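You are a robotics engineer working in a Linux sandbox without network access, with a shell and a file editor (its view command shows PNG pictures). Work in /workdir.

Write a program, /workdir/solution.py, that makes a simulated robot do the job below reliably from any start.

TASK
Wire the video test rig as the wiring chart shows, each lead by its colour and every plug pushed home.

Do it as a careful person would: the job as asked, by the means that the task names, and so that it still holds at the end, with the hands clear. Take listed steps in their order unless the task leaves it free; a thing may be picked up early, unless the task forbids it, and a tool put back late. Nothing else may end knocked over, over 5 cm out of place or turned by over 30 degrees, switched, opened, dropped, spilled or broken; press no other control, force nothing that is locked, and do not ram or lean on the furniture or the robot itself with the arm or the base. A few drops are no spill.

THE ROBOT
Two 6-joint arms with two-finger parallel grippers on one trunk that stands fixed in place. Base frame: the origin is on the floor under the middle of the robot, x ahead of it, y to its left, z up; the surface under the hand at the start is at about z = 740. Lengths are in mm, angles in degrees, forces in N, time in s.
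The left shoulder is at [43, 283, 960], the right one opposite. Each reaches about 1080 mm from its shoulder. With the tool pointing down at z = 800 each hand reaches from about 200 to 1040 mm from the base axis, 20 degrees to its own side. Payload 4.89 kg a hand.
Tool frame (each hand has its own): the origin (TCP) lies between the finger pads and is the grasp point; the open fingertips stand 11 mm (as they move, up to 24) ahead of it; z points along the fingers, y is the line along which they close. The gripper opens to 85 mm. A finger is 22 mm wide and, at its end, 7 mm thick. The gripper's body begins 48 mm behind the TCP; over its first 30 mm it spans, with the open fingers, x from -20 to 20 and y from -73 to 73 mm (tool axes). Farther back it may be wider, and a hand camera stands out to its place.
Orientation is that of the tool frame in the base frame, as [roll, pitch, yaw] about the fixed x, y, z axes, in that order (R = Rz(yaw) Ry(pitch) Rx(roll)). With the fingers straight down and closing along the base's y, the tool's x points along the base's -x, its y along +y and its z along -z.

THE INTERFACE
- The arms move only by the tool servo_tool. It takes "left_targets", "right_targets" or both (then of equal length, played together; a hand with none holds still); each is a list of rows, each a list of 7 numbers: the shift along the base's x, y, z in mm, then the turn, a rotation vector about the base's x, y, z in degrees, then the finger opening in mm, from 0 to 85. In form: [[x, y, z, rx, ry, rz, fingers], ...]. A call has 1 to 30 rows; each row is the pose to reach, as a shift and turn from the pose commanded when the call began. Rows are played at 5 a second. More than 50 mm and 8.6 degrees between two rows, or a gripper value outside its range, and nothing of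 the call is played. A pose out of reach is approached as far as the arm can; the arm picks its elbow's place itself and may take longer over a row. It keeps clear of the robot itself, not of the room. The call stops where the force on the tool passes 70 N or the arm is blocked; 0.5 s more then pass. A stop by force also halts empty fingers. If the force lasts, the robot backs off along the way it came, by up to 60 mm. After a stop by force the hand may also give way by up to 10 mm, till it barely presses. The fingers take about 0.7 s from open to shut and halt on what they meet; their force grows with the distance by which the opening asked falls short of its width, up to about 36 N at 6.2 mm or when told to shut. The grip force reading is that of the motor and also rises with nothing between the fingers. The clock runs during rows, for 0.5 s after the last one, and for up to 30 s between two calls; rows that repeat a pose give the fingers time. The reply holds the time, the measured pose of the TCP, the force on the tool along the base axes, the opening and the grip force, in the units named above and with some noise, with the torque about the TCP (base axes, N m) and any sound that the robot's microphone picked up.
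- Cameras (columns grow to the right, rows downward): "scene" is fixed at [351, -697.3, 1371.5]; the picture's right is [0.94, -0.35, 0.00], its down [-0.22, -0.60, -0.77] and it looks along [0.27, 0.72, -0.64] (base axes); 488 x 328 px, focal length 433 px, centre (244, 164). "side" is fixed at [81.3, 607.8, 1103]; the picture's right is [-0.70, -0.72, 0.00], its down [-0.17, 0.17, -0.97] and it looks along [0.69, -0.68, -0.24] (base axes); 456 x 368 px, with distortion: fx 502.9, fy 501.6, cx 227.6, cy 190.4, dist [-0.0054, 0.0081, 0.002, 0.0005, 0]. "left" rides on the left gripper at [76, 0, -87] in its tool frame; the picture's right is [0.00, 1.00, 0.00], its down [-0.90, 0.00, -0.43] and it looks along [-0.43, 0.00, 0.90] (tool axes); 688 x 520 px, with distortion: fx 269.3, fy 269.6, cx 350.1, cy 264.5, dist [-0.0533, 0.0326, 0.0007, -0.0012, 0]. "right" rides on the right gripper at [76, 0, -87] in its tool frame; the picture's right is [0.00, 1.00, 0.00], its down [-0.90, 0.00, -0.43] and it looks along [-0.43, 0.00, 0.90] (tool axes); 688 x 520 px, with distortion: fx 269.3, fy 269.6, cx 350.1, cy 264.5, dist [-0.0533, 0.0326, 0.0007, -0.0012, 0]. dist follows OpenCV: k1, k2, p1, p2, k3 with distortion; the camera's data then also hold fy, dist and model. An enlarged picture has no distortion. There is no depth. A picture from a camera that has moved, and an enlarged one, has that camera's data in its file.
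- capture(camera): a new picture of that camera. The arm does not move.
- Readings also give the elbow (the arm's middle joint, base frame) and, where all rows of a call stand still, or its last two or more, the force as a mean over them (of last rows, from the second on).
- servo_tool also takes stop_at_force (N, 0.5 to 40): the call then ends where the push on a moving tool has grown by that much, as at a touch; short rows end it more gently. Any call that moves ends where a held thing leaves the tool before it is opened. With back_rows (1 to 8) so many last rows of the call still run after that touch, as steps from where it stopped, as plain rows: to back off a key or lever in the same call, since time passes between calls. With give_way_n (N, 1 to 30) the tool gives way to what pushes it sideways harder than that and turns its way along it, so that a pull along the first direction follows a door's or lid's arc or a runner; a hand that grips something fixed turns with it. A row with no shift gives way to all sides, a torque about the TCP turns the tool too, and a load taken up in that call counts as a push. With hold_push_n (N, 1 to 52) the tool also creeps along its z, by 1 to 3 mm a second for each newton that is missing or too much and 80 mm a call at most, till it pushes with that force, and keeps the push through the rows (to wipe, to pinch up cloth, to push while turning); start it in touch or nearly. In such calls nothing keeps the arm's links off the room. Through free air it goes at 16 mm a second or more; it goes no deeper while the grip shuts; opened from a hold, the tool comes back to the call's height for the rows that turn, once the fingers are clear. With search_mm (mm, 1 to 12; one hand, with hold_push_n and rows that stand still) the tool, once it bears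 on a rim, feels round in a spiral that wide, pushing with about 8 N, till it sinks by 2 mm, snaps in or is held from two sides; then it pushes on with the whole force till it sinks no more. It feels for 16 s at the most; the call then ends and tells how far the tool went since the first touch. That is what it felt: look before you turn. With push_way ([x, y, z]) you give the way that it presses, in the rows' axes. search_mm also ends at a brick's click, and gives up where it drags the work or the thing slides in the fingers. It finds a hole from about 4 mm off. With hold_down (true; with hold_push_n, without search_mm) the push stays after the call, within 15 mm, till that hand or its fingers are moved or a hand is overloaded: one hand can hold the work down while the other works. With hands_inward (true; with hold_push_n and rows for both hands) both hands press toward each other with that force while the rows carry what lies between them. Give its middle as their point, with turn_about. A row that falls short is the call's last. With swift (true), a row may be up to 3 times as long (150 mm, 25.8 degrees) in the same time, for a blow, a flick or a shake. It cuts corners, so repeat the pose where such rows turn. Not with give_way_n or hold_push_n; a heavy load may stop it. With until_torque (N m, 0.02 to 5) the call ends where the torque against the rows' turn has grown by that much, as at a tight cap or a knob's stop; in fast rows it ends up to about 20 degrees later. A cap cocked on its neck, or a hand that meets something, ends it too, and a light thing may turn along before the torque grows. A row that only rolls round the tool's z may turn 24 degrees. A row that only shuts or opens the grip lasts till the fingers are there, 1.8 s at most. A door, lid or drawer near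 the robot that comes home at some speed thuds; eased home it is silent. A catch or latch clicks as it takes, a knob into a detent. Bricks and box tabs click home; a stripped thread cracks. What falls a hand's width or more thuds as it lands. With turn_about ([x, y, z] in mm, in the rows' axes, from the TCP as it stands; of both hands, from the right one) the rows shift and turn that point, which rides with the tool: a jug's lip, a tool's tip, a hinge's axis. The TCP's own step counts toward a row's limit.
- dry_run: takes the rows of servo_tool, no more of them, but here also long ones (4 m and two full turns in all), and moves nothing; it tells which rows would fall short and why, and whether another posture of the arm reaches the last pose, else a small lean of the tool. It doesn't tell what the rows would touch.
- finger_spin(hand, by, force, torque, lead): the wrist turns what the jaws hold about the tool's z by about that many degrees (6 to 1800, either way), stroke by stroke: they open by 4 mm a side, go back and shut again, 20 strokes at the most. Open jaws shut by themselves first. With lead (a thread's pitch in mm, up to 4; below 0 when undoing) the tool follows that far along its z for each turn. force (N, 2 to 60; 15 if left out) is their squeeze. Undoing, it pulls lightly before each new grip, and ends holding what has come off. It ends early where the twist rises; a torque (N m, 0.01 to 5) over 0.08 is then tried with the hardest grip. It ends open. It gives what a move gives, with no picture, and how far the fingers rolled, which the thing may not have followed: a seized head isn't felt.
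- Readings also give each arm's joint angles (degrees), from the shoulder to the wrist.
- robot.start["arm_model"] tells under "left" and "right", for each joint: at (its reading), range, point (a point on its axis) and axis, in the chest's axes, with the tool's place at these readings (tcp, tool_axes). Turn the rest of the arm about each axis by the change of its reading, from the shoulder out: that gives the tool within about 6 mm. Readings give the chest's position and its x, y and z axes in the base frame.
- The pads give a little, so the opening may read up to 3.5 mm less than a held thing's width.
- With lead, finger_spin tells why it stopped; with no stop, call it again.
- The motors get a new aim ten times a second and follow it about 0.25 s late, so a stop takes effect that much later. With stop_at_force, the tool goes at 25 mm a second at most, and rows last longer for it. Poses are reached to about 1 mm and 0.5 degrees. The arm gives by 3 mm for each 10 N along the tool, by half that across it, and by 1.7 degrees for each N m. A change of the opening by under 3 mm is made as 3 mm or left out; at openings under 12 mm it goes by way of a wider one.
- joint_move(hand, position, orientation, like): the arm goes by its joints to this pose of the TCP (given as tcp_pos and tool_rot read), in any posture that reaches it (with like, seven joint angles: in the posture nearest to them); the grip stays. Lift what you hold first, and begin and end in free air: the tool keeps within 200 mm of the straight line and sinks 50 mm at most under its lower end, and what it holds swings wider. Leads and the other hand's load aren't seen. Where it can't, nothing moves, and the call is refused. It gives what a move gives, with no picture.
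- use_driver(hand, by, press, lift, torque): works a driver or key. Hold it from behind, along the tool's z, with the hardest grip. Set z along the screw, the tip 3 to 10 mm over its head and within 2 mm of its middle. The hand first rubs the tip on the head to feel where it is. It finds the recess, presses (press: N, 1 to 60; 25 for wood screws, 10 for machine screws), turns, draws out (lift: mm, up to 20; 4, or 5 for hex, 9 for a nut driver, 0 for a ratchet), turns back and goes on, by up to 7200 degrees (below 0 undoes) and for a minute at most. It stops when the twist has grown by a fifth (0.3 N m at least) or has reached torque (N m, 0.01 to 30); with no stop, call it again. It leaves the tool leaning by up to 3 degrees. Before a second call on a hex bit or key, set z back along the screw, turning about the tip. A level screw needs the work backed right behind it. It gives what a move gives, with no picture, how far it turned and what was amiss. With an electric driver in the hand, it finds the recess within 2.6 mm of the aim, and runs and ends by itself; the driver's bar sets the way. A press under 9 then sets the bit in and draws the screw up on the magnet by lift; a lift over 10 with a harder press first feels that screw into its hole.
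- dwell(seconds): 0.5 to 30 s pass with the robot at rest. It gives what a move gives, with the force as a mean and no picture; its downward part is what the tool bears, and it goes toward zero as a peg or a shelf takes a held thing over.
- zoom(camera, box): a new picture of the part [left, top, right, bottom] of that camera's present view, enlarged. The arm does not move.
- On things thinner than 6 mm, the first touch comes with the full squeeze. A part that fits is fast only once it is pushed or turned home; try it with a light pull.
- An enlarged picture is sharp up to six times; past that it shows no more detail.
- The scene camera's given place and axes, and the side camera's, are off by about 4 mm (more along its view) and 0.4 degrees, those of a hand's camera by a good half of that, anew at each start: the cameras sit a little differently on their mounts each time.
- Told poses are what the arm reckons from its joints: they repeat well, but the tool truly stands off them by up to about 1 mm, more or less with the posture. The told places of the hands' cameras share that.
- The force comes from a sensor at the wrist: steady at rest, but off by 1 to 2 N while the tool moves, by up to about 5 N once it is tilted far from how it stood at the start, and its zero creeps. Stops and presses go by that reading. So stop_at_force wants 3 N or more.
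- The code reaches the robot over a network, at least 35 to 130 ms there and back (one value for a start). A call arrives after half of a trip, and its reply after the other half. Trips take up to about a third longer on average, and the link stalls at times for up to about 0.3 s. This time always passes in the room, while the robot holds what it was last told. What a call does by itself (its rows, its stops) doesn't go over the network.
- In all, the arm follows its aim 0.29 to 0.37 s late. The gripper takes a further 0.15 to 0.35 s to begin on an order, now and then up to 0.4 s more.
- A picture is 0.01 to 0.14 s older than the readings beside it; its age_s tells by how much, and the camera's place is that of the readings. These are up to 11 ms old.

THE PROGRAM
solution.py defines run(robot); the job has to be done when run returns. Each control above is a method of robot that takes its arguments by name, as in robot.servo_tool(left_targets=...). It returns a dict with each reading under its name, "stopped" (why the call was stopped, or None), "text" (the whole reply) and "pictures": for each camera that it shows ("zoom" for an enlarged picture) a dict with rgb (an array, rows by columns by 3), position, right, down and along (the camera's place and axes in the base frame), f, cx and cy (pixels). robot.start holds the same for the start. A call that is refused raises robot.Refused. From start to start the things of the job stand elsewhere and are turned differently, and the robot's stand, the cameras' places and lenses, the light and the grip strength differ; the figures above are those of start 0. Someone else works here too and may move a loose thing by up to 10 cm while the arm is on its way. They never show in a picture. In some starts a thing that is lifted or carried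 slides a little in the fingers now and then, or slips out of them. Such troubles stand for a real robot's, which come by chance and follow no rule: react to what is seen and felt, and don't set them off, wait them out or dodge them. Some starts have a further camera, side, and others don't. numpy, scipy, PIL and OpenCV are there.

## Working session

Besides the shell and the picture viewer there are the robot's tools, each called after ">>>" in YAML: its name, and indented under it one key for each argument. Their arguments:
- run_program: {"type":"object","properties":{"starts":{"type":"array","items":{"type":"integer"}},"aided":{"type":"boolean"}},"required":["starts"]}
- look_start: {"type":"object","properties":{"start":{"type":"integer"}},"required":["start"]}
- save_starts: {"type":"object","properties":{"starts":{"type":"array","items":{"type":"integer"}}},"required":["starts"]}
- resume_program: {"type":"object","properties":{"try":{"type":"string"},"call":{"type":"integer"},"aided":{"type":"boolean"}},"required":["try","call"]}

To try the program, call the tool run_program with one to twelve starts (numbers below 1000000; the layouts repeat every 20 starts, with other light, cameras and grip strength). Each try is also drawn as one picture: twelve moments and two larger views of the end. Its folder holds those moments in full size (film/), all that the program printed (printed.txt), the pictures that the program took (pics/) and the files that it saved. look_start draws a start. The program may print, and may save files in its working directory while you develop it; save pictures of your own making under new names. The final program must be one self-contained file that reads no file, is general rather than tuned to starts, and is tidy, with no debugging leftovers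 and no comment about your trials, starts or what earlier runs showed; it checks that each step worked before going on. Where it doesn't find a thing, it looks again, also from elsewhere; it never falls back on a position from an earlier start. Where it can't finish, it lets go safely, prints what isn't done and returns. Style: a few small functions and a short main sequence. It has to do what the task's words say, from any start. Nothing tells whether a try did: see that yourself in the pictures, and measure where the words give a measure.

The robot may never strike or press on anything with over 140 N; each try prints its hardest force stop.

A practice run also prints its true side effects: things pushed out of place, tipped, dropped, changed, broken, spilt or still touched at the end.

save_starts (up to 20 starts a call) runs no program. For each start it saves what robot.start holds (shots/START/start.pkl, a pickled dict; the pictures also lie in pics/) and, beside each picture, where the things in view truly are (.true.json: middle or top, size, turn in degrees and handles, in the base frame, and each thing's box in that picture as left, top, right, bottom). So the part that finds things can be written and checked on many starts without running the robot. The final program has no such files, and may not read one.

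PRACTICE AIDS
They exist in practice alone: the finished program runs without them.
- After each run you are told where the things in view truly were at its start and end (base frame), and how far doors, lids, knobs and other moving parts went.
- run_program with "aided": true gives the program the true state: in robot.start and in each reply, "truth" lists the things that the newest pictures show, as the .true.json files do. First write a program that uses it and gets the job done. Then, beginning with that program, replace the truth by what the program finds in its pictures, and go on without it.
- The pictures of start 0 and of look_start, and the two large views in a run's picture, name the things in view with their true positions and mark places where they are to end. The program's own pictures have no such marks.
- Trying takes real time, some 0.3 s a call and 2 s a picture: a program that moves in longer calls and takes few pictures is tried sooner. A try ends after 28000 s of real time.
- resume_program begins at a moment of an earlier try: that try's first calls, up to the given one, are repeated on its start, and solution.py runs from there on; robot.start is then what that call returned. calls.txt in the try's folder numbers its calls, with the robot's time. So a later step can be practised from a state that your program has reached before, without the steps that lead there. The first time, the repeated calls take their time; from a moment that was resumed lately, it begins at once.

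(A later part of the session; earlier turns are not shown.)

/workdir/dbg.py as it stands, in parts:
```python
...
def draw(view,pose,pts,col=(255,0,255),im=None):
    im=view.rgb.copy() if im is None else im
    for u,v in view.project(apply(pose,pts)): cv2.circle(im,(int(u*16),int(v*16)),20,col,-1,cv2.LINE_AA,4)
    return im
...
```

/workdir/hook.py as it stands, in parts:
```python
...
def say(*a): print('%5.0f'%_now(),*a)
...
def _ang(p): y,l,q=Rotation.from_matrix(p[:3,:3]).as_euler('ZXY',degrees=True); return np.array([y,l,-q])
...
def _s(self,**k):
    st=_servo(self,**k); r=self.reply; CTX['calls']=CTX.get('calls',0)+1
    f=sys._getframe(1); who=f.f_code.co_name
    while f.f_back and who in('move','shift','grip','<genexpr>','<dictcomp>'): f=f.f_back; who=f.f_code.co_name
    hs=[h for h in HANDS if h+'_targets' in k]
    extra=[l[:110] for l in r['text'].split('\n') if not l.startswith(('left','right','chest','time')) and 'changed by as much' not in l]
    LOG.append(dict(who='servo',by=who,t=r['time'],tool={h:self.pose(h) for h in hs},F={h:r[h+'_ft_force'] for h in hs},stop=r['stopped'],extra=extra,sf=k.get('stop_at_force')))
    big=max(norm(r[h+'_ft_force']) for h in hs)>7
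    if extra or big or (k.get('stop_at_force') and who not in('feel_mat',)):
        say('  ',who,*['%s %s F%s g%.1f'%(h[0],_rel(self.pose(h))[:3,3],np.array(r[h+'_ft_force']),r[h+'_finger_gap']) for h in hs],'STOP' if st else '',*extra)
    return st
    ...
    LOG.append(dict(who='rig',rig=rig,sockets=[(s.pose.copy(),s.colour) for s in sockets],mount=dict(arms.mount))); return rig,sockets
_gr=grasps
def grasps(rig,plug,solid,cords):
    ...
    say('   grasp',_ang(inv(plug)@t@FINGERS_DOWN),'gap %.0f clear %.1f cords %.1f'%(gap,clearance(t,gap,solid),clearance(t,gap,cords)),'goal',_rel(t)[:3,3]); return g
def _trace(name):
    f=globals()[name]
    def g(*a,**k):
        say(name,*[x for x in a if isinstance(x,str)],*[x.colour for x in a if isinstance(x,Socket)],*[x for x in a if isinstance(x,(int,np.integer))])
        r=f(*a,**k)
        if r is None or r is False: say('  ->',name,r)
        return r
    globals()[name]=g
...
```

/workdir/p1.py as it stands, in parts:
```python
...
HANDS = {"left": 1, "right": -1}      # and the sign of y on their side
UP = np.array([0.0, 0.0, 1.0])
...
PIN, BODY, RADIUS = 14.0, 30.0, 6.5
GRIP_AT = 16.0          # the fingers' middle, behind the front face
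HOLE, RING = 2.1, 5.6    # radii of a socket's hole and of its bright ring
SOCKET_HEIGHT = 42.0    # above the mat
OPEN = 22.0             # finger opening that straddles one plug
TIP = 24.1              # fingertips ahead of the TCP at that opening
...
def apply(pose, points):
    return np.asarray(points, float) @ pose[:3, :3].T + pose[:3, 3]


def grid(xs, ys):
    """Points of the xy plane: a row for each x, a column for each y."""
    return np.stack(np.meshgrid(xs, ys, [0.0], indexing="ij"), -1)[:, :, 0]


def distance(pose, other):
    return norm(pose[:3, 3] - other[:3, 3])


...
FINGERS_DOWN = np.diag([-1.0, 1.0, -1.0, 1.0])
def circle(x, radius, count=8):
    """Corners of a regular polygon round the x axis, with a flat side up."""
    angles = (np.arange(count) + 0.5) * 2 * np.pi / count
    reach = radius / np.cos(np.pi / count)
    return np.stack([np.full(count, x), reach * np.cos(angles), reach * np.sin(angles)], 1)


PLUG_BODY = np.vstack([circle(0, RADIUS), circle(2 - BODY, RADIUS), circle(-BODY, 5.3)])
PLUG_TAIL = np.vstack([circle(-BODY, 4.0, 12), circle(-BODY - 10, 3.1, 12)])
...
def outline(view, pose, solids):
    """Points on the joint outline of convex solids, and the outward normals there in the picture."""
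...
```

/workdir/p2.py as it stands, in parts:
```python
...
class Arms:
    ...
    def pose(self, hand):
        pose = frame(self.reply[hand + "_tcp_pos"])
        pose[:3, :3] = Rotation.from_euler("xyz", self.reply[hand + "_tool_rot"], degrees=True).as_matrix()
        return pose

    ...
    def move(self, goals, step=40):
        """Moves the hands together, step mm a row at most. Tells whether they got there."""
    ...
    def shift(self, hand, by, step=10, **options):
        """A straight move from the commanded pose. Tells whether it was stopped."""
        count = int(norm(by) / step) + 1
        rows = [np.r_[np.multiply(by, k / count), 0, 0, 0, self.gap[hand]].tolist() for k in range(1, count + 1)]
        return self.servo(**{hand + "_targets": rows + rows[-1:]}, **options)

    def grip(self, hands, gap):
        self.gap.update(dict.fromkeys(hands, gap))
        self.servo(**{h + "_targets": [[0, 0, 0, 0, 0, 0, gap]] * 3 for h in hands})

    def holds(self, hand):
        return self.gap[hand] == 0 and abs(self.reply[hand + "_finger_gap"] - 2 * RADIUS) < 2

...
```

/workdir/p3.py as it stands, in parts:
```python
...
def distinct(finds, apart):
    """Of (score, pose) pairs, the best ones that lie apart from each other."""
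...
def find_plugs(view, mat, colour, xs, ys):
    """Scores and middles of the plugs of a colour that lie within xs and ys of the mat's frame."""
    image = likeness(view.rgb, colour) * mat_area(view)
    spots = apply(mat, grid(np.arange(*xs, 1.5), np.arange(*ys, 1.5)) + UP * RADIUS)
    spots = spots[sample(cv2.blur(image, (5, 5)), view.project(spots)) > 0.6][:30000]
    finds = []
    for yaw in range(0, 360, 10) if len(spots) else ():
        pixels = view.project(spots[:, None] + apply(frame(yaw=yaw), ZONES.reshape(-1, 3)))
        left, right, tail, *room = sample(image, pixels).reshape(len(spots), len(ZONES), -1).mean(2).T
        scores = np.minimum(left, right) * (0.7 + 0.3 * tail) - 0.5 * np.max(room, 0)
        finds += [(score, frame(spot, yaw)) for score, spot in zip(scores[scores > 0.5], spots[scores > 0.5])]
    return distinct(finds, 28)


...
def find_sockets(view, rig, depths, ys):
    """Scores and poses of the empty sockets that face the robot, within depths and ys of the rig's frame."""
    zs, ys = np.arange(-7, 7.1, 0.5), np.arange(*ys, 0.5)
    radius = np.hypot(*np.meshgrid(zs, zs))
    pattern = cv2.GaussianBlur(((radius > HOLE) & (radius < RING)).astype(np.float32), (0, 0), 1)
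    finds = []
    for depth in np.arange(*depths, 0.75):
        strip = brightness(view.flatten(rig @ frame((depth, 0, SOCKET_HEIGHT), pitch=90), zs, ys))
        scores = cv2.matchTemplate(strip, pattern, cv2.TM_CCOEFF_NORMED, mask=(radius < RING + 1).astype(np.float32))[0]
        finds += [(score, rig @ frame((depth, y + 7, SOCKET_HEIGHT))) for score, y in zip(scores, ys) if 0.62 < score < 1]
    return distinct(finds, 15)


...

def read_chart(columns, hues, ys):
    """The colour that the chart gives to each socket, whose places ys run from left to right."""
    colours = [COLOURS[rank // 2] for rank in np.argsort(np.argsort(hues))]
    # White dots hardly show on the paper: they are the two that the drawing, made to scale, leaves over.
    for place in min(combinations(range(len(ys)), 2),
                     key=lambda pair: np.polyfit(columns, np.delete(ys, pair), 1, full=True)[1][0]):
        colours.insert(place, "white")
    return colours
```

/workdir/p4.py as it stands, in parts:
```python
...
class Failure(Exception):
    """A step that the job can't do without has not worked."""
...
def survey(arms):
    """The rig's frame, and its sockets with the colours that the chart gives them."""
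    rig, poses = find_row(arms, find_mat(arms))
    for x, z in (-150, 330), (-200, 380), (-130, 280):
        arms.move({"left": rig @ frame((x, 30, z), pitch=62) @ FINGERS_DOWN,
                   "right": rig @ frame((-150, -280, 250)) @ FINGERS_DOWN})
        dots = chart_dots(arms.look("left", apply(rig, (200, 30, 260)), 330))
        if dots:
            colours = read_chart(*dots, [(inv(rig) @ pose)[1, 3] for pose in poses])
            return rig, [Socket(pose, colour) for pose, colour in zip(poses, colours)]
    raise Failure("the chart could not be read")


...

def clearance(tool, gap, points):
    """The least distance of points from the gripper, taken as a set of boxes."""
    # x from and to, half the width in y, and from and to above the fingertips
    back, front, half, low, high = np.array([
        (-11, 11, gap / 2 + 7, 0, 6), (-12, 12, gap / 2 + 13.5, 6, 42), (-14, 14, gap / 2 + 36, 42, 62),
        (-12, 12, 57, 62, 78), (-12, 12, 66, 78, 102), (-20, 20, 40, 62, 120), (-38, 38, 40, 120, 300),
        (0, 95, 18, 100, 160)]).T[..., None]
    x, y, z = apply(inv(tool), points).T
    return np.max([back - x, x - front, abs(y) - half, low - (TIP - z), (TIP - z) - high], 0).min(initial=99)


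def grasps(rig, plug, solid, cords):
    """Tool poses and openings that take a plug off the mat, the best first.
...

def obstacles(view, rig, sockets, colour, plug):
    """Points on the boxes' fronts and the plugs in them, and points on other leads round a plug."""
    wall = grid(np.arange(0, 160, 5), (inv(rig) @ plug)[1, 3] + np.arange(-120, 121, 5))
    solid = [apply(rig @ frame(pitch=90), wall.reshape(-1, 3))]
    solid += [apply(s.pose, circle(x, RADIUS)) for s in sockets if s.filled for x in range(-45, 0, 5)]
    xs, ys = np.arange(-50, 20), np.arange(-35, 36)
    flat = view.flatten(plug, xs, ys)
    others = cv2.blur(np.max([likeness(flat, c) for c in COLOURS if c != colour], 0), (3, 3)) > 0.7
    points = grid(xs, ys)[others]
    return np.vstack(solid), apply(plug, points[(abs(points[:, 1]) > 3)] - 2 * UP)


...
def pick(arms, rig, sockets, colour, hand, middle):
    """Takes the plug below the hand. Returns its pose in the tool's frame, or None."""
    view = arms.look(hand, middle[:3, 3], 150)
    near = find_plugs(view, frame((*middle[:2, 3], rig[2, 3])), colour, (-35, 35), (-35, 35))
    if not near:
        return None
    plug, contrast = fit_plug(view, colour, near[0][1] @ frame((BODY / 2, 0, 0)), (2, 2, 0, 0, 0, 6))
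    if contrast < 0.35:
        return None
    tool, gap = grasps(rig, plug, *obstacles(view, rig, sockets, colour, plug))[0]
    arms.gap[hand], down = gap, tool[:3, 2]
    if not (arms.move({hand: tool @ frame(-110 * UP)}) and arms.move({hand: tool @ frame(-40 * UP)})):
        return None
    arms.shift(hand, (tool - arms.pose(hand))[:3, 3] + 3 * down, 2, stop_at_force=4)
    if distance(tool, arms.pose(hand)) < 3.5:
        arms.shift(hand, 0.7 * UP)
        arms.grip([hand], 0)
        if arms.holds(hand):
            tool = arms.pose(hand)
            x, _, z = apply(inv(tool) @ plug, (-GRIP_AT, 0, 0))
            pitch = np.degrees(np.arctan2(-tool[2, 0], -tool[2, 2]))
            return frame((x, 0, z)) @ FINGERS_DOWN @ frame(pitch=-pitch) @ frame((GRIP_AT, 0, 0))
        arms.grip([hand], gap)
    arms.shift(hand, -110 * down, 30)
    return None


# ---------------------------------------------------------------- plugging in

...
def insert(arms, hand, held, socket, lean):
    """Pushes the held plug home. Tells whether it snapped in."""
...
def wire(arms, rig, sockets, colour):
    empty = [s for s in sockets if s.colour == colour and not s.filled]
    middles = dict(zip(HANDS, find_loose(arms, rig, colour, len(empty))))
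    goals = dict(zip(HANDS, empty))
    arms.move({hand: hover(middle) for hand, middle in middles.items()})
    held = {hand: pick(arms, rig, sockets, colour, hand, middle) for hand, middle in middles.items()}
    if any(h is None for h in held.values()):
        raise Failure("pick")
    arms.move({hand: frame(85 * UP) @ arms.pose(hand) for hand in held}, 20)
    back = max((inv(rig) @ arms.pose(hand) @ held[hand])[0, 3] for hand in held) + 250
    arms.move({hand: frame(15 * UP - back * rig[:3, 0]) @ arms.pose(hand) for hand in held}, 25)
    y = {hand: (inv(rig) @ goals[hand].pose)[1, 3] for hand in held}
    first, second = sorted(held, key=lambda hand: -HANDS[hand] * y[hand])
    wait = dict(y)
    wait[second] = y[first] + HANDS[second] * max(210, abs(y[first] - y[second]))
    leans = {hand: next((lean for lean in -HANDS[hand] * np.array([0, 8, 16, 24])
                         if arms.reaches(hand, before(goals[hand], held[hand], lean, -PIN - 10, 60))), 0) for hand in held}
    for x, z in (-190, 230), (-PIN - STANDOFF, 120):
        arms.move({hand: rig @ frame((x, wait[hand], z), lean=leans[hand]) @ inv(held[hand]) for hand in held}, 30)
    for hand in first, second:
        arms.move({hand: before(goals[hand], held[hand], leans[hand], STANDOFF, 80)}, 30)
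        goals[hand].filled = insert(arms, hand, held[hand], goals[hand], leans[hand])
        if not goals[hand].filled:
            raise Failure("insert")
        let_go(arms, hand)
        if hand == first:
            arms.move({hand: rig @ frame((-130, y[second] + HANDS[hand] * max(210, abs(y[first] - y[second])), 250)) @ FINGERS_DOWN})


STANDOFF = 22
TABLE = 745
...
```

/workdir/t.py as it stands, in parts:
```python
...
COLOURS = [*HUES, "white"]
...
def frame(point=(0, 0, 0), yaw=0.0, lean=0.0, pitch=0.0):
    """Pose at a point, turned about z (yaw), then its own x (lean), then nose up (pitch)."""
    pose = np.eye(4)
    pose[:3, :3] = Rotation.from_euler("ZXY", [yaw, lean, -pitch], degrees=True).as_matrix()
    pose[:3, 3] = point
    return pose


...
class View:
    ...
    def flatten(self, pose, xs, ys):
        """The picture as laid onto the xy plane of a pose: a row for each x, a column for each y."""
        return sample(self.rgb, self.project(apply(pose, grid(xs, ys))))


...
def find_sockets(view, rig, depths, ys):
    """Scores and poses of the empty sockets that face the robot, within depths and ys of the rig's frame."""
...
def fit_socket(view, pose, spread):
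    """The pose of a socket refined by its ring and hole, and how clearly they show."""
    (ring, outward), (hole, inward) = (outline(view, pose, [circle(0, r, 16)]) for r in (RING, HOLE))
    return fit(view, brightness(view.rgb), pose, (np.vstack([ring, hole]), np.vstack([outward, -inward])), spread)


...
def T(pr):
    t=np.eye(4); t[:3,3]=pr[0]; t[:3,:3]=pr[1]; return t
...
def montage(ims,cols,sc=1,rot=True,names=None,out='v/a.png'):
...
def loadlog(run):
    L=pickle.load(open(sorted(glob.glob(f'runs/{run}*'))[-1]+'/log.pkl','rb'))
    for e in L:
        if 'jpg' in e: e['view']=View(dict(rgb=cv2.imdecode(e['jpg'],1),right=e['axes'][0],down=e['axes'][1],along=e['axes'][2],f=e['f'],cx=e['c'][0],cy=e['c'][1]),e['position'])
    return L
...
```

View /workdir/v/a.png

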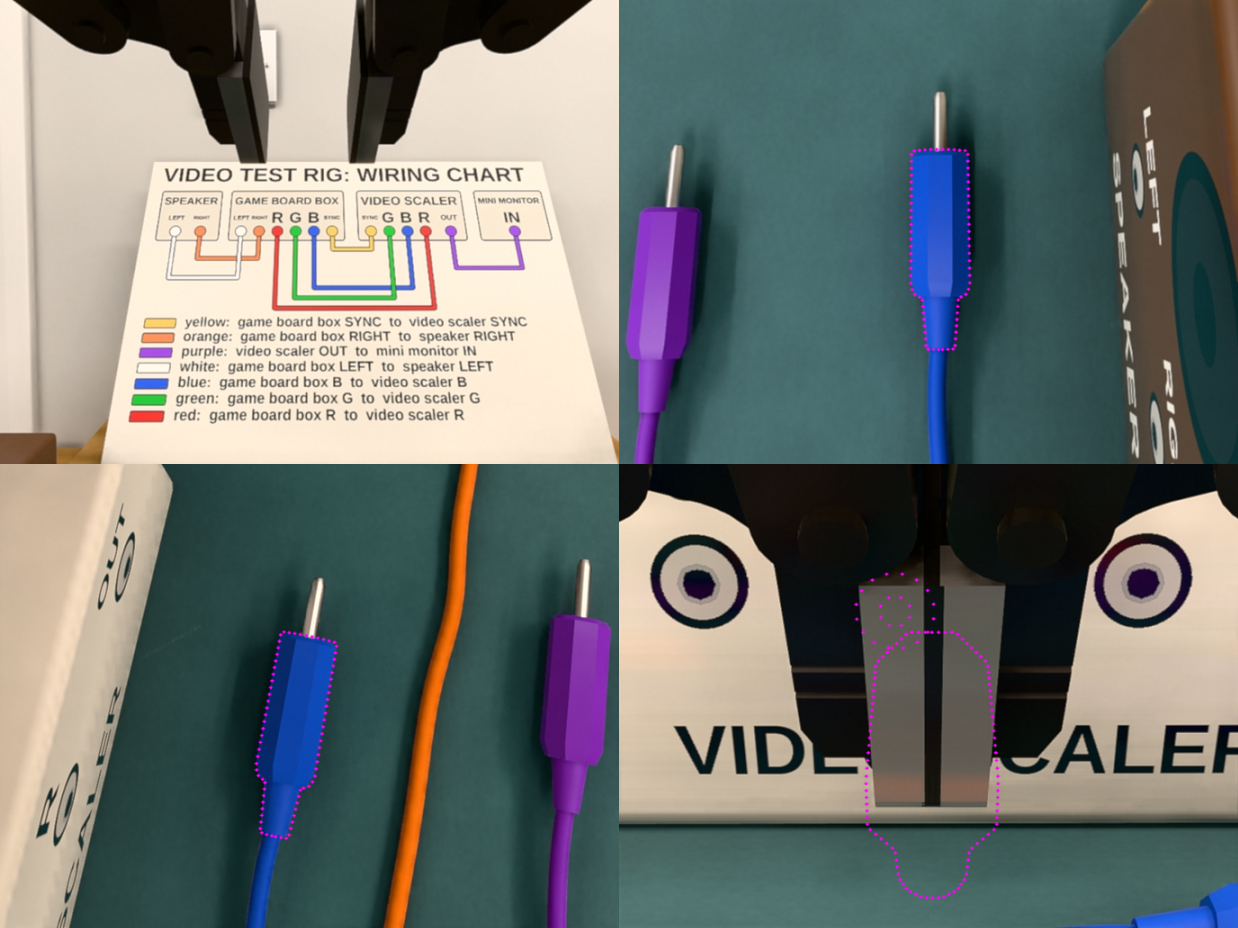

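```bash
cd /workdir && cat p1.py p3.py dbg.py > t.py && cat >> t.py <<'E'
L=loadlog('009'); V=[e for e in L if 'view' in e]; R=[e for e in L if e['who']=='rig'][0]; S=R['sockets']
def tri(obs):
    A=np.zeros((3,3));b=np.zeros(3)
    for o,p in obs:
        d=(p-o)/norm(p-o); M=np.eye(3)-np.outer(d,d); A+=M;b+=M@o
    return np.linalg.solve(A,b)
for k in (9,11,7,8):
    obs=[]
    for i in ((5,11) if k>8 else (4,5)):
        v=V[i]['view']; p=S[k][0]
        if i==11: p=p@frame((2,0,0))
        p,c=fit_socket(v,p,(3,3,3,0,0,0)); p,c=fit_socket(v,p,(3,1,3,0,0,0)); print(k,i,p[:3,3],round(float(c),2),v.position); obs.append((v.position,p[:3,3]))
    print(' tri',tri(obs))
v=V[11]['view']; p,c=fit_socket(v,S[9][0],(3,3,3,0,0,0))
f=v.flatten(p@frame(pitch=90),np.arange(-10,10,0.04),np.arange(-10,10,0.04))
r=np.hypot(*np.meshgrid(np.arange(-10,10,0.04),np.arange(-10,10,0.04)))
print([(round(float(x),1),int(f[(r>x-.1)&(r<x+.1)].mean())) for x in np.arange(1.6,7.7,0.2)])
montage([f],1)
E
python t.py
```

```text
9 5 [740.34 -37.97 783.52] 0.32 [ 487.93 -134.36  987.52]
9 11 [732.11 -40.79 790.12] 0.6 [557.3  -73.5  854.27]
 tri [732.47 -40.84 789.93]
11 5 [ 741.4  -103.58  782.52] 0.33 [ 487.93 -134.36  987.52]
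11 11 [ 732.96 -104.24  789.7 ] 0.6 [557.3  -73.5  854.27]
 tri [ 732.92 -104.43  789.57]
7 4 [730.74  60.28 791.35] 0.57 [487.91 203.91 986.41]
7 5 [731.87  57.73 790.8 ] 0.56 [ 487.93 -134.36  987.52]
 tri [733.23  58.86 789.53]
8 4 [737.3  -12.65 786.08] 0.3 [487.91 203.91 986.41]
8 5 [739.85  -5.44 784.04] 0.33 [ 487.93 -134.36  987.52]
 tri [733.03  -8.93 789.53]
[(1.6, 18), (1.8, 21), (2.0, 42), (2.2, 86), (2.4, 132), (2.6, 147), (2.8, 151), (3.0, 160), (3.2, 171), (3.4, 174), (3.6, 173), (3.8, 173), (4.0, 173), (4.2, 173), (4.4, 173), (4.6, 173), (4.8, 173), (5.0, 173), (5.2, 173), (5.4, 121), (5.6, 34), (5.8, 18), (6.0, 19), (6.2, 19), (6.4, 19), (6.6, 23), (6.8, 85), (7.0, 183), (7.2, 206), (7.4, 205), (7.6, 205)]
```

View /workdir/v/a.png

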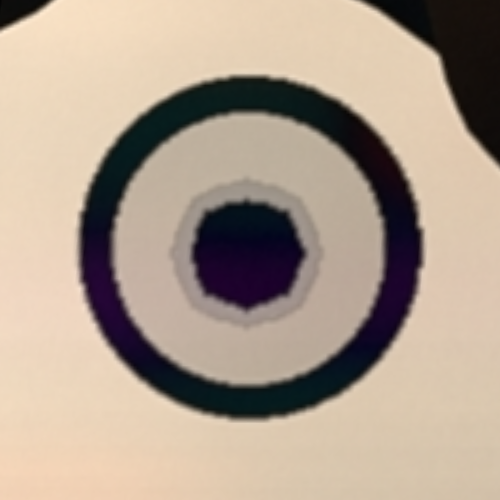

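```bash
cd /workdir && sed -i 's/^SOCKET_HEIGHT = 42.0/SOCKET_HEIGHT = 40.0/' p1.py && cat p1.py p2.py p3.py > solution.py && cat >> solution.py <<'E'
def run(robot):
    r=robot.start
    def show(r): print(r['time'],r['stopped'],[(r[h+'_ft_force'],r[h+'_finger_gap'],r[h+'_tcp_pos'][2]) for h in HANDS])
    show(r)
    for k in range(5):
        for h in HANDS: robot.zoom(camera=h,box=[270,280,430,400])
        r=robot.servo_tool(left_targets=[[0,0,3,0,0,0,0]]*2,right_targets=[[0,0,3,0,0,0,0]]*2); show(r)
E
```

```text
(no output)
```

>>> resume_program:
  try: "runs/009_start16"
  call: 30

```text
start 16: the program ran to its end; ended at 66 s after 15 calls; force stops 0; side effects: rig blue lead a is still touched; rig blue lead b is still touched; picture: runs/010_start16/film.png
truly, at the start (base frame, mm): video lead middle [692.0, 98.0, 753.0]; jack plug middle [692.0, 330.0, 756.0], turned -59.0 degrees; jack plug middle [692.0, -134.0, 756.0], turned -20.0 degrees; audio lead middle [661.0, -48.0, 753.0]; jack plug middle [661.0, 184.0, 756.0], turned -62.0 degrees; jack plug middle [661.0, -280.0, 756.0], turned -53.0 degrees; video lead middle [630.0, 86.0, 753.0]; jack plug middle [630.0, 318.0, 756.0], turned -62.0 degrees; jack plug middle [630.0, -146.0, 756.0], turned -53.0 degrees; video lead middle [599.0, -34.0, 753.0]; jack plug middle [599.0, 198.0, 756.0], turned -63.0 degrees; jack plug middle [599.0, -266.0, 756.0], turned -32.0 degrees; audio lead middle [568.0, 104.0, 753.0]; jack plug middle [568.0, 336.0, 756.0], turned -40.0 degrees; jack plug middle [568.0, -128.0, 756.0], turned -24.0 degrees; video lead middle [537.0, -46.0, 753.0]
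truly, at the end (base frame, mm): video lead middle [680.0, 101.0, 766.0]; jack plug middle [695.0, 333.0, 770.0], turned -23.0 degrees; jack plug middle [694.0, -131.0, 766.0], turned -157.0 degrees; audio lead middle [661.0, -48.0, 753.0]; jack plug middle [661.0, 184.0, 756.0], turned -106.0 degrees; jack plug middle [661.0, -280.0, 756.0], turned -70.0 degrees; video lead middle [630.0, 86.0, 753.0]; jack plug middle [630.0, 318.0, 756.0], turned -50.0 degrees; jack plug middle [630.0, -146.0, 756.0], turned -117.0 degrees; video lead middle [599.0, -34.0, 753.0]; jack plug middle [599.0, 198.0, 756.0], turned -52.0 degrees; jack plug middle [599.0, -266.0, 756.0], turned -63.0 degrees; audio lead middle [568.0, 104.0, 753.0]; jack plug middle [568.0, 336.0, 756.0], turned -41.0 degrees; jack plug middle [568.0, -128.0, 756.0], turned -42.0 degrees; video lead middle [537.0, -46.0, 753.0]
59.6 None [([0.1, 1.0, 3.8], 10.4, 782.6), ([-0.7, 2.0, 5.3], 13.2, 780.7)]
60.9 None [([0.8, 0.0, 0.5], 10.4, 784.5), ([-0.1, 3.6, 1.5], 12.8, 781.7)]
62.2 None [([0.1, -0.9, 1.1], 10.4, 788.1), ([0.8, 2.5, -1.4], 10.0, 784.4)]
63.5 None [([0.1, -0.1, 0.4], 10.4, 790.4), ([0.1, 2.2, -1.2], 10.0, 787.2)]
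64.8 None [([0.7, 0.3, 0.1], 10.4, 793.6), ([-0.5, 2.5, -0.8], 10.0, 790.3)]
66.1 None [([0.3, -0.3, 0.3], 10.4, 796.5), ([0.7, 2.1, -1.4], 10.0, 793.6)]
```

```bash
cd /workdir && ls runs/010_start16/pics | head -30; cat p1.py p3.py dbg.py > t.py && cat >> t.py <<'E'
fs=sorted(glob.glob('runs/010_start16/pics/*zoom*.png'))[-10:]
montage([np.array(Image.open(f).convert('RGB')) for f in (fs[0],fs[1],fs[4],fs[5])],2,sc=0.8)
E
python t.py
```

```text
040_zoom.json
040_zoom.png
041_zoom.json
041_zoom.png
043_zoom.json
043_zoom.png
044_zoom.json
044_zoom.png
047_zoom.json
047_zoom.png
048_zoom.json
048_zoom.png
050_zoom.json
050_zoom.png
051_zoom.json
051_zoom.png
053_zoom.json
053_zoom.png
054_zoom.json
054_zoom.png
```

View /workdir/v/a.png

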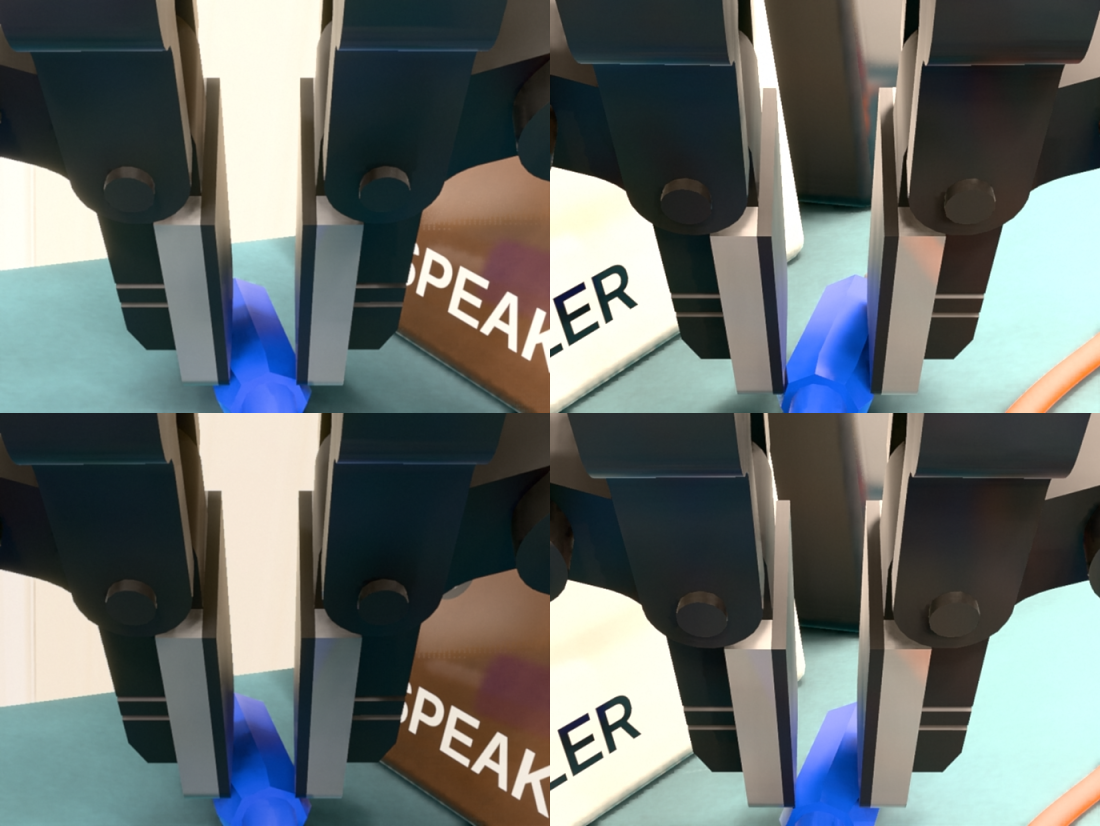

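```bash
cd /workdir && python - <<'E'
s=open('p4.py').read()
a=s.index('def clearance'); b=s.index('def obstacles')
s=s[:a]+'''def clearance(tool, points):
    """The least distance of points from the open gripper, taken as a set of boxes."""
    # x from and to, half the width in y, and from and to above the fingertips
    back, front, half, low, high = np.array([
        (-11, 11, 18, 0, 6), (-12, 12, 24.5, 6, 42), (-14, 14, 47, 42, 62), (-12, 12, 57, 62, 78),
        (-12, 12, 66, 78, 102), (-20, 20, 40, 62, 120), (-38, 38, 40, 120, 300), (0, 95, 18, 100, 160)]).T[..., None]
    x, y, z = apply(inv(tool), points).T
    return np.max([back - x, x - front, abs(y) - half, low - (TIP - z), (TIP - z) - high], 0).min(initial=99)


def astride(plug, along, lean, pitch):
    """The tool pose with the open fingers on the mat, on both sides of a plug."""
    tips = plug @ frame((along - GRIP_AT, 0, 0), 0, lean, pitch)
    lowest = apply(tips, grid((-10, 10), (-18, 18)))[..., 2].min()
    return tips @ frame(UP * (TIP + (plug[2, 3] - RADIUS - lowest) / tips[2, 2])) @ FINGERS_DOWN


def plan_grasp(rig, plug, solid, cords):
    """Where the fingers land, and where they slide to before they shut.

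    Next to the boxes the hand lands leaning, and draws the plug out to where it can stand upright.
    Where a cord crosses the plug it lands beside that, and sweeps it off on its way along the plug.
    """
    def landing_cost(along, lean, pitch):
        tool = astride(plug, along, lean, pitch)
        return (0.02 * abs(along) + 0.1 * abs(lean) + 0.05 * abs(pitch - PITCH)
                - min(clearance(tool, solid), 5) - 0.4 * min(clearance(tool, cords), 2))

    def drawn(by):
        return frame(-by * rig[:3, 0]) @ plug

    def grasp_cost(by, lean, pitch):
        return (0.05 * by + 0.15 * abs(lean) + 0.1 * abs(pitch - PITCH)
                - min(clearance(astride(drawn(by), 0, lean, pitch), solid), 5))

    landing = min(product(range(-30, 31, 5), range(-21, 22, 3), (PITCH, 25, 0, -15)), key=lambda o: landing_cost(*o))
    by, lean, pitch = min(product(range(0, 90, 3), (0, -3, 3), (PITCH, 10, 20)), key=lambda o: grasp_cost(*o))
    return astride(plug, *landing), astride(drawn(by), 0, lean, pitch), drawn(by)


'''+s[b:]
a=s.index('    tool, gap = grasps('); b=s.index('# ---------------------------------------------------------------- plugging')
s=s[:a]+'''    landing, grasp, plug = plan_grasp(rig, plug, *obstacles(view, rig, sockets, colour, plug))
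    if all(arms.move({hand: landing @ frame(-height * UP)}) for height in (110, 40)) and set_down(arms, hand, landing):
        if distance(landing, grasp) > 2:
            arms.shift(hand, UP)
            arms.move({hand: frame(arms.pose(hand)[:3, 3] * UP - landing[:3, 3] * UP) @ grasp}, 3)
            set_down(arms, hand, grasp)
        arms.grip([hand], 0)
        if arms.holds(hand):
            tool = arms.pose(hand)
            x, _, z = apply(inv(tool) @ plug, (-GRIP_AT, 0, 0))
            pitch = np.degrees(np.arctan2(-tool[2, 0], -tool[2, 2]))
            return frame((x, 0, z)) @ FINGERS_DOWN @ frame(pitch=-pitch) @ frame((GRIP_AT, 0, 0))
        arms.grip([hand], OPEN)
    arms.shift(hand, -110 * arms.pose(hand)[:3, 2], 30)
    return None


def set_down(arms, hand, goal):
    """Lowers the fingers till they touch. Tells whether that was on the mat."""
    arms.shift(hand, (goal - arms.pose(hand))[:3, 3] + 4 * goal[:3, 2], 2, stop_at_force=4)
    return distance(goal, arms.pose(hand)) < 3.5


'''+s[b:]
s=s.replace('STANDOFF = 22','STANDOFF = 18\nPITCH = 14')
s=s.replace('''    arms.move({hand: frame(85 * UP) @ arms.pose(hand) for hand in held}, 20)
''','''    arms.move({hand: frame(85 * UP) @ arms.pose(hand) for hand in held}, 20)
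    if not all(arms.holds(hand) for hand in held):
        raise Failure("lift")
''')
open('p4.py','w').write(s)
s=open('hook.py').read()
a=s.index('_gr=grasps'); b=s.index('def _trace')
s=s[:a]+'''_gr=plan_grasp
def plan_grasp(rig,plug,solid,cords):
    r=_gr(rig,plug,solid,cords)
    say('   plan',*['%s %s clear %.1f cords %.1f |'%((inv(plug)@t)[:2,3],_ang(inv(plug)@t@FINGERS_DOWN)[1:],clearance(t,solid),clearance(t,cords)) for t in r[:2]]); return r
'''+s[b:]
s=s.replace("while f.f_back and who in('move',","while f.f_back and who in('_m','move',")
open('hook.py','w').write(s)
E
cat > mk.sh <<'E'
cd /workdir && cat p1.py p2.py p3.py p4.py hook.py > solution.py && python -c "import solution"
E
sh mk.sh
```

```text
(no output)
```

>>> run_program:
  starts: [16]

```text
start 16: the program ran to its end; ended at 70 s after 36 calls; force stops 0; side effects: rig blue lead b is still touched; picture: runs/011_start16/film.png
truly, at the start (base frame, mm): video lead middle [692.0, 98.0, 753.0]; jack plug middle [692.0, 330.0, 756.0], turned -59.0 degrees; jack plug middle [692.0, -134.0, 756.0], turned -20.0 degrees; audio lead middle [661.0, -48.0, 753.0]; jack plug middle [661.0, 184.0, 756.0], turned -62.0 degrees; jack plug middle [661.0, -280.0, 756.0], turned -53.0 degrees; video lead middle [630.0, 86.0, 753.0]; jack plug middle [630.0, 318.0, 756.0], turned -62.0 degrees; jack plug middle [630.0, -146.0, 756.0], turned -53.0 degrees; video lead middle [599.0, -34.0, 753.0]; jack plug middle [599.0, 198.0, 756.0], turned -63.0 degrees; jack plug middle [599.0, -266.0, 756.0], turned -32.0 degrees; audio lead middle [568.0, 104.0, 753.0]; jack plug middle [568.0, 336.0, 756.0], turned -40.0 degrees; jack plug middle [568.0, -128.0, 756.0], turned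 -24.0 degrees; video lead middle [537.0, -46.0, 753.0]
truly, at the end (base frame, mm): video lead middle [679.0, 99.0, 756.0]; jack plug middle [677.0, 331.0, 756.0], turned 1.0 degrees; jack plug middle [661.0, -132.0, 756.0], turned -179.0 degrees; audio lead middle [653.0, -42.0, 753.0]; jack plug middle [661.0, 189.0, 756.0], turned -80.0 degrees; jack plug middle [660.0, -272.0, 756.0], turned -63.0 degrees; video lead middle [630.0, 86.0, 753.0]; jack plug middle [630.0, 318.0, 756.0], turned -20.0 degrees; jack plug middle [630.0, -146.0, 756.0], turned -97.0 degrees; video lead middle [599.0, -34.0, 753.0]; jack plug middle [599.0, 198.0, 756.0], turned -31.0 degrees; jack plug middle [599.0, -266.0, 756.0], turned -21.0 degrees; audio lead middle [568.0, 104.0, 753.0]; jack plug middle [568.0, 336.0, 756.0], turned -2.0 degrees; jack plug middle [568.0, -128.0, 756.0], turned 0.0 degrees; video lead middle [537.0, -46.0, 753.0]
   29 rig [734.2  36.5 749.6] -0.1 {'left': array([ 75.8,  -1.8, -87.1]), 'right': array([ 74.8,   0.2, -87.8])} oworgbwyygbrpp
   29 [[  -2.2   -2.2   -2.3   -2.3   -1.5   -1.6   20.2   -1.6   -1.6   -0.9   -1.    -1.    -1.    -1.1]
 [ 296.5  253.   182.   150.5  118.5   86.5   79.5   54.5   22.5  -45.  -109.  -141.  -185.  -296.5]]
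   29 wire blue
   36 pick blue left
   36    #19 plug blue c0.57 d[-2.   0.5  0. ] a[ 0.2  0.  -0. ] at [-43.1 306.5   6.5]
   36    plan [-22.4   9.2] [-21.  14.] clear 6.9 cords 99.0 | [-20.6  30. ] [ 0. 14.] clear 6.7 cords 99.0 |
   44    set_down l [-51.2 284.1  29.6] F[0.8 1.7 1.4] g22.0 STOP
   48    pick l [-69.5 285.1  37.3] F[ 6.7 -1.  20.9] g23.6 
   48    MOVE SHORT in pick {'left': array([ 3.4, -0.7, 11.3])}
   49    set_down l [-69.1 285.2  37.9] F[1.4 0.  2.5] g22.0 STOP
   55   -> pick None
   55 pick blue right
   55    #29 plug blue c0.56 d[-1.   0.6  0. ] a[ 0.3 -0.   0. ] at [ -52.3 -184.     6.5]
   55    plan [-12.   -6.2] [15. 14.] clear 6.4 cords -0.1 | [-21. -21.] [ 0. 14.] clear 7.4 cords -3.0 |
   64    set_down r [ -58.  -172.6   29.2] F[ 0.5 -0.2  0.5] g22.4 STOP
   68    set_down r [ -73.2 -163.3   26. ] F[0.6 0.1 0.1] g22.4 STOP
Traceback (most recent call last):
  File "solution.py", line 692, in run
    try: _run(robot)
         ~~~~^^^^^^^
  File "solution.py", line 621, in run
    wire(arms, rig, sockets, colour)
    ~~~~^^^^^^^^^^^^^^^^^^^^^^^^^^^^
  File "solution.py", line 685, in g
    r=f(*a,**k)
  File "solution.py", line 588, in wire
    raise Failure("pick")
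<run_path>.Failure: pick
   70 END
```

```bash
cd /workdir && cat p1.py p3.py dbg.py > t.py && cat >> t.py <<'E'
L=loadlog('011'); V=[e for e in L if 'view' in e]; R=[e for e in L if e['who']=='rig'][0]; rig=R['rig']
for i in (4,5):
    f=find_sockets(V[i]['view'],rig,(-100,80),(-420,420))
    print([(round(float(s),2),*(inv(rig)@p)[:2,3].round().astype(int).tolist()) for s,p in sorted(f,key=lambda f:-f[1][1,3])])
montage([V[i]['view'].rgb for i in (4,5)],2,sc=1)
E
python t.py
```

```text
[(0.93, -3, 296), (0.93, -3, 252), (0.89, -2, 182), (0.88, -2, 150), (0.9, -2, 118), (0.92, -2, 86), (0.8, 20, 80), (0.92, -2, 54), (0.89, -2, 22), (0.8, -1, -45)]
[(0.91, -1, 55), (0.9, -1, 23), (0.82, -1, -45), (0.82, -1, -77), (0.84, -1, -109), (0.84, -1, -141), (0.82, -1, -185), (0.9, -1, -296)]
```

View /workdir/v/a.png

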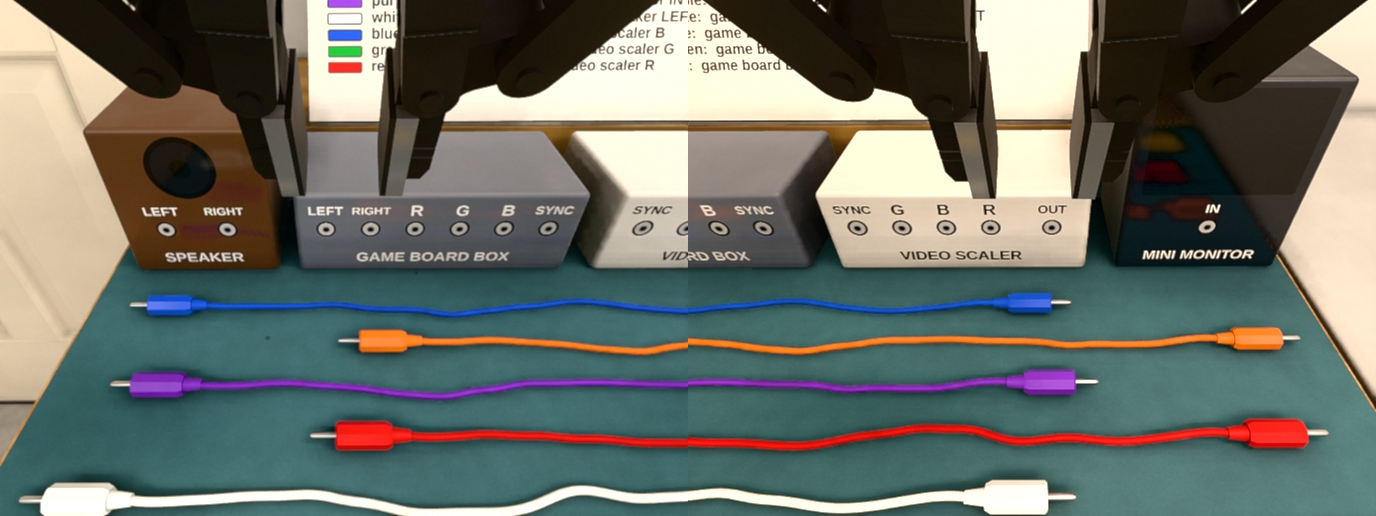

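```bash
cd /workdir && python - <<'E'
s=open('p3.py').read()
s=s.replace('    return distinct(finds, 15)','    return distinct(finds, 28)')
a=s.index('def read_chart')
s=s[:a]+'''def read_chart(columns, hues, ys):
    """The colour that the chart gives to each socket, whose places ys run from left to right, or None."""
    colours = [COLOURS[rank // 2] for rank in np.argsort(np.argsort(hues))]
    # White dots hardly show on the paper: they are the two that the drawing, made to scale, leaves over.
    misfit, white = min((np.polyfit(columns, np.delete(ys, pair), 1, full=True)[1][0], pair)
                        for pair in combinations(range(len(ys)), 2))
    for place in white:
        colours.insert(place, "white")
    return colours if misfit < len(columns) * 6 ** 2 else None
'''
open('p3.py','w').write(s)
s=open('p4.py').read()
s=s.replace('distinct(finds, 15)','distinct(finds, 28)')
s=s.replace('''        if dots:
            colours = read_chart(*dots, [(inv(rig) @ pose)[1, 3] for pose in poses])
''','''        colours = dots and read_chart(*dots, [(inv(rig) @ pose)[1, 3] for pose in poses])
        if colours:
''')
a=s.index('def clearance'); b=s.index('def obstacles')
s=s[:a]+'''def clearance(tool, points):
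    """About how far points stay from the open gripper and its camera."""
    x, y, z = apply(inv(tool), points).T
    height = TIP - z
    half_width = np.interp(height, (5, 7, 39, 48, 90, 100, 112), (18, 24.5, 24.5, 42, 65, 65, 42))
    half_depth = np.interp(height, (36, 40, 58, 62, 112, 120), (11, 16, 16, 20, 20, 38))
    gripper = np.max([abs(x) - half_depth, abs(y) - half_width, -height], 0)
    camera = np.max([abs(x - 48) - 48, abs(y) - 18, 100 - height], 0)
    return np.minimum(gripper, camera).min(initial=99)


def astride(plug, along, lean, pitch):
    """The tool pose with the open fingers on the mat on both sides of a plug, the raised one the nearer."""
    tips = plug @ frame((along - GRIP_AT, -lean / 8, 0), 0, lean, pitch)
    lowest = apply(tips, grid((-11, 11), (-18, 18)))[..., 2].min()
    return tips @ frame(UP * (TIP + (plug[2, 3] - RADIUS - lowest) / tips[2, 2])) @ FINGERS_DOWN


def plan_grasp(rig, plug, solid, cords):
    """Where the fingers land, where they slide to before they shut, and where the plug then lies.

    Next to the boxes the hand lands leaning, and draws the plug out to where it can stand upright.
    Where a cord crosses the plug it lands beside that, and sweeps it off on its way along the plug.
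    """
    def landing_cost(along, lean, pitch):
        tool = astride(plug, along, lean, pitch)
        return (0.03 * abs(along) + 0.2 * abs(lean) + 0.02 * abs(pitch - PITCH) + 0.005 * abs(lean * pitch)
                - min(clearance(tool, solid), 3) - 0.4 * min(clearance(tool, cords), 1))

    def drawn(by):
        return frame(-by * rig[:3, 0]) @ plug

    def grasp_cost(by, lean, pitch):
        return (0.1 * by + 0.1 * abs(lean) + 0.1 * abs(pitch - PITCH)
                - min(clearance(astride(drawn(by), 0, lean, pitch), solid), 4))

    landing = min(product(range(-30, 31, 5), range(-16, 17, 2), (PITCH, 25, 0, -15)), key=lambda o: landing_cost(*o))
    by, lean, pitch = min(product(range(0, 90, 3), (0, -3, 3), (PITCH, 10, 20)), key=lambda o: grasp_cost(*o))
    return astride(plug, *landing), astride(drawn(by), 0, lean, pitch), drawn(by)


'''+s[b:]
s=s.replace('''            arms.shift(hand, UP)
            arms.move({hand: frame(arms.pose(hand)[:3, 3] * UP - landing[:3, 3] * UP) @ grasp}, 3)
''','''            arms.move({hand: frame((arms.pose(hand)[2, 3] - landing[2, 3] + 0.5) * UP) @ grasp}, 3)
''')
open('p4.py','w').write(s)
E
sh mk.sh
```

```text
(no output)
```

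>>> run_program:
  starts: [16]

```text
start 16: the program ran to its end; ended at 125 s after 81 calls; force stops 0; side effects: rig blue lead a is still touched; rig blue lead b is still touched; picture: runs/012_start16/film.png
truly, at the start (base frame, mm): video lead middle [692.0, 98.0, 753.0]; jack plug middle [692.0, 330.0, 756.0], turned -59.0 degrees; jack plug middle [692.0, -134.0, 756.0], turned -20.0 degrees; audio lead middle [661.0, -48.0, 753.0]; jack plug middle [661.0, 184.0, 756.0], turned -62.0 degrees; jack plug middle [661.0, -280.0, 756.0], turned -53.0 degrees; video lead middle [630.0, 86.0, 753.0]; jack plug middle [630.0, 318.0, 756.0], turned -62.0 degrees; jack plug middle [630.0, -146.0, 756.0], turned -53.0 degrees; video lead middle [599.0, -34.0, 753.0]; jack plug middle [599.0, 198.0, 756.0], turned -63.0 degrees; jack plug middle [599.0, -266.0, 756.0], turned -32.0 degrees; audio lead middle [568.0, 104.0, 753.0]; jack plug middle [568.0, 336.0, 756.0], turned -40.0 degrees; jack plug middle [568.0, -128.0, 756.0], turned -24.0 degrees; video lead middle [537.0, -46.0, 753.0]
truly, at the end (base frame, mm): video lead middle [586.0, 38.0, 793.0]; jack plug middle [685.0, 137.0, 870.0], turned 88.0 degrees; jack plug middle [699.0, -72.0, 786.0], turned 179.0 degrees; audio lead middle [655.0, -48.0, 753.0]; jack plug middle [661.0, 184.0, 756.0], turned -41.0 degrees; jack plug middle [661.0, -280.0, 756.0], turned -86.0 degrees; video lead middle [630.0, 86.0, 753.0]; jack plug middle [630.0, 318.0, 756.0], turned 174.0 degrees; jack plug middle [630.0, -146.0, 756.0], turned -1.0 degrees; video lead middle [599.0, -34.0, 753.0]; jack plug middle [599.0, 198.0, 756.0], turned -49.0 degrees; jack plug middle [599.0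, -266.0, 756.0], turned -109.0 degrees; audio lead middle [568.0, 104.0, 753.0]; jack plug middle [568.0, 336.0, 756.0], turned 82.0 degrees; jack plug middle [568.0, -128.0, 756.0], turned 11.0 degrees; video lead middle [537.0, -46.0, 753.0]
e left
   35    #19 plug blue c0.57 d[-1.9 -0.4 -0. ] a[0.1 0.  0. ] at [-40.6 306.6   6.5]
   35    plan [-16.    8.2] [-16.  -0.] clear 4.8 cords 99.0 | [-21.1  25.4] [-3. 14.] clear 4.2 cords 99.0 |
   43    set_down l [-48.6 290.7  27.4] F[0.  0.6 1.6] g22.0 STOP
   47    set_down l [-66.  286.   26.4] F[0.5 1.6 1.7] g22.0 STOP
   49 pick blue right
   49    #26 plug blue c0.57 d[-1.3 -0.2 -0. ] a[-0.1 -0.  -0. ] at [ -41.2 -183.7    6.5]
   49    plan [-16.   -8.2] [16. -0.] clear 5.4 cords 1.5 | [-21.1 -25.4] [ 3. 14.] clear 4.8 cords -3.0 |
   57    set_down r [ -48.8 -167.7   27.4] F[0.2 1.1 1.3] g22.4 STOP
   61    set_down r [ -66.6 -163.    26.7] F[1.4 0.5 0.5] g22.4 STOP
   74 insert right blue 0
   76    #39 plug blue c0.28 d[-2.7  0.  -1.8] a[-0.2 -0.  -5.3] at [ -34.8 -109.7   38.3]
   76    #39 ring c0.58 d[ 0.2  0.1 -0.5] at [   0.4 -108.9   39.5]
   82    insert r [ -31.5 -108.5   59.9] F[ 0.1  1.5 -0.2] g13.2 STOP
   84    #46 plug blue c0.32 d[ 0.7 -0.2 -0.7] a[-0.1 -0.  -3.7] at [ -30.6 -109.5   38. ]
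   84    #46 ring c0.60 d[ 0.  0. -0.] at [   0.4 -108.9   39.5]
   91    insert r [ -32.9 -108.4   57.5] F[-0.8  3.2 -1.4] g12.8 STOP
   94    #53 plug blue c0.30 d[ 1.3 -0.1 -0.7] a[-0.1  0.   0.4] at [ -30.3 -108.9   39.1]
   94    #53 ring c0.53 d[ 1.8  0.4 -0.1] at [   2.2 -108.5   39.4]
  100    insert r [ -36.8 -108.2   61.4] F[-0.1  0.6 -0.1] g12.8 STOP
  102    #60 plug blue c0.30 d[-1.2  0.1  0.5] a[ 0.   0.  -0.6] at [ -31.1 -108.    39.9]
  102    #60 ring c0.54 d[ 0.5  0.2 -0.4] at [   2.7 -108.2   38.9]
  108    insert r [ -33.5 -108.4   57.1] F[-1.2  1.9  0. ] g12.8 STOP
  111    #67 plug blue c0.28 d[ 1.2  0.2 -1.1] a[ 0.2  0.  -0.1] at [ -28.5 -107.7   37.9]
  111    #67 ring c0.53 d[ 1.3 -0.3 -0.5] at [   4.  -108.5   38.4]
  116    insert r [ -36.8 -108.4   62.5] F[-1.9  0.6  1.2] g12.8 STOP
  118    #74 plug blue c0.28 d[-1.5 -0.2  0.7] a[-0.  -0.  -1.2] at [ -29.7 -108.6   38.2]
  118    #74 ring c0.51 d[-0.7 -0.4  0.6] at [   3.3 -108.9   38.9]
  124    insert r [ -34.4 -108.3   56.7] F[-0.7  1.1  0.5] g12.8 STOP
  125   -> insert False
Traceback (most recent call last):
  File "solution.py", line 693, in run
    try: _run(robot)
         ~~~~^^^^^^^
  File "solution.py", line 622, in run
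    wire(arms, rig, sockets, colour)
    ~~~~^^^^^^^^^^^^^^^^^^^^^^^^^^^^
  File "solution.py", line 686, in g
    r=f(*a,**k)
  File "solution.py", line 607, in wire
    raise Failure("insert")
<run_path>.Failure: insert
  125 END
```

```bash
cd /workdir && cat >> dbg.py <<'E'
def overlay(e):
    im=e['view'].rgb.copy()
    for k,c,p0,p,con in e['fits']:
        pts=np.vstack([outline(e['view'],p,[PLUG_BODY,PLUG_TAIL])[0],[[PIN,0,0]]]) if k=='plug' else np.vstack([circle(0,RING,16),circle(0,HOLE,8)])
        draw(e['view'],p,pts,im=im)
    return im
E
cat > show.py <<'E'
import sys
exec(open('p1.py').read()+open('p3.py').read()+open('dbg.py').read())
L=loadlog(sys.argv[1]); idx=[int(a) for a in sys.argv[2].split(',')]
cols=int(sys.argv[3]) if len(sys.argv)>3 else 2; sc=float(sys.argv[4]) if len(sys.argv)>4 else 0.9
montage([overlay(L[i]) for i in idx],cols,sc=sc,names=idx)
E
python show.py 012 39,46,53,74
```

```text
(no output)
```

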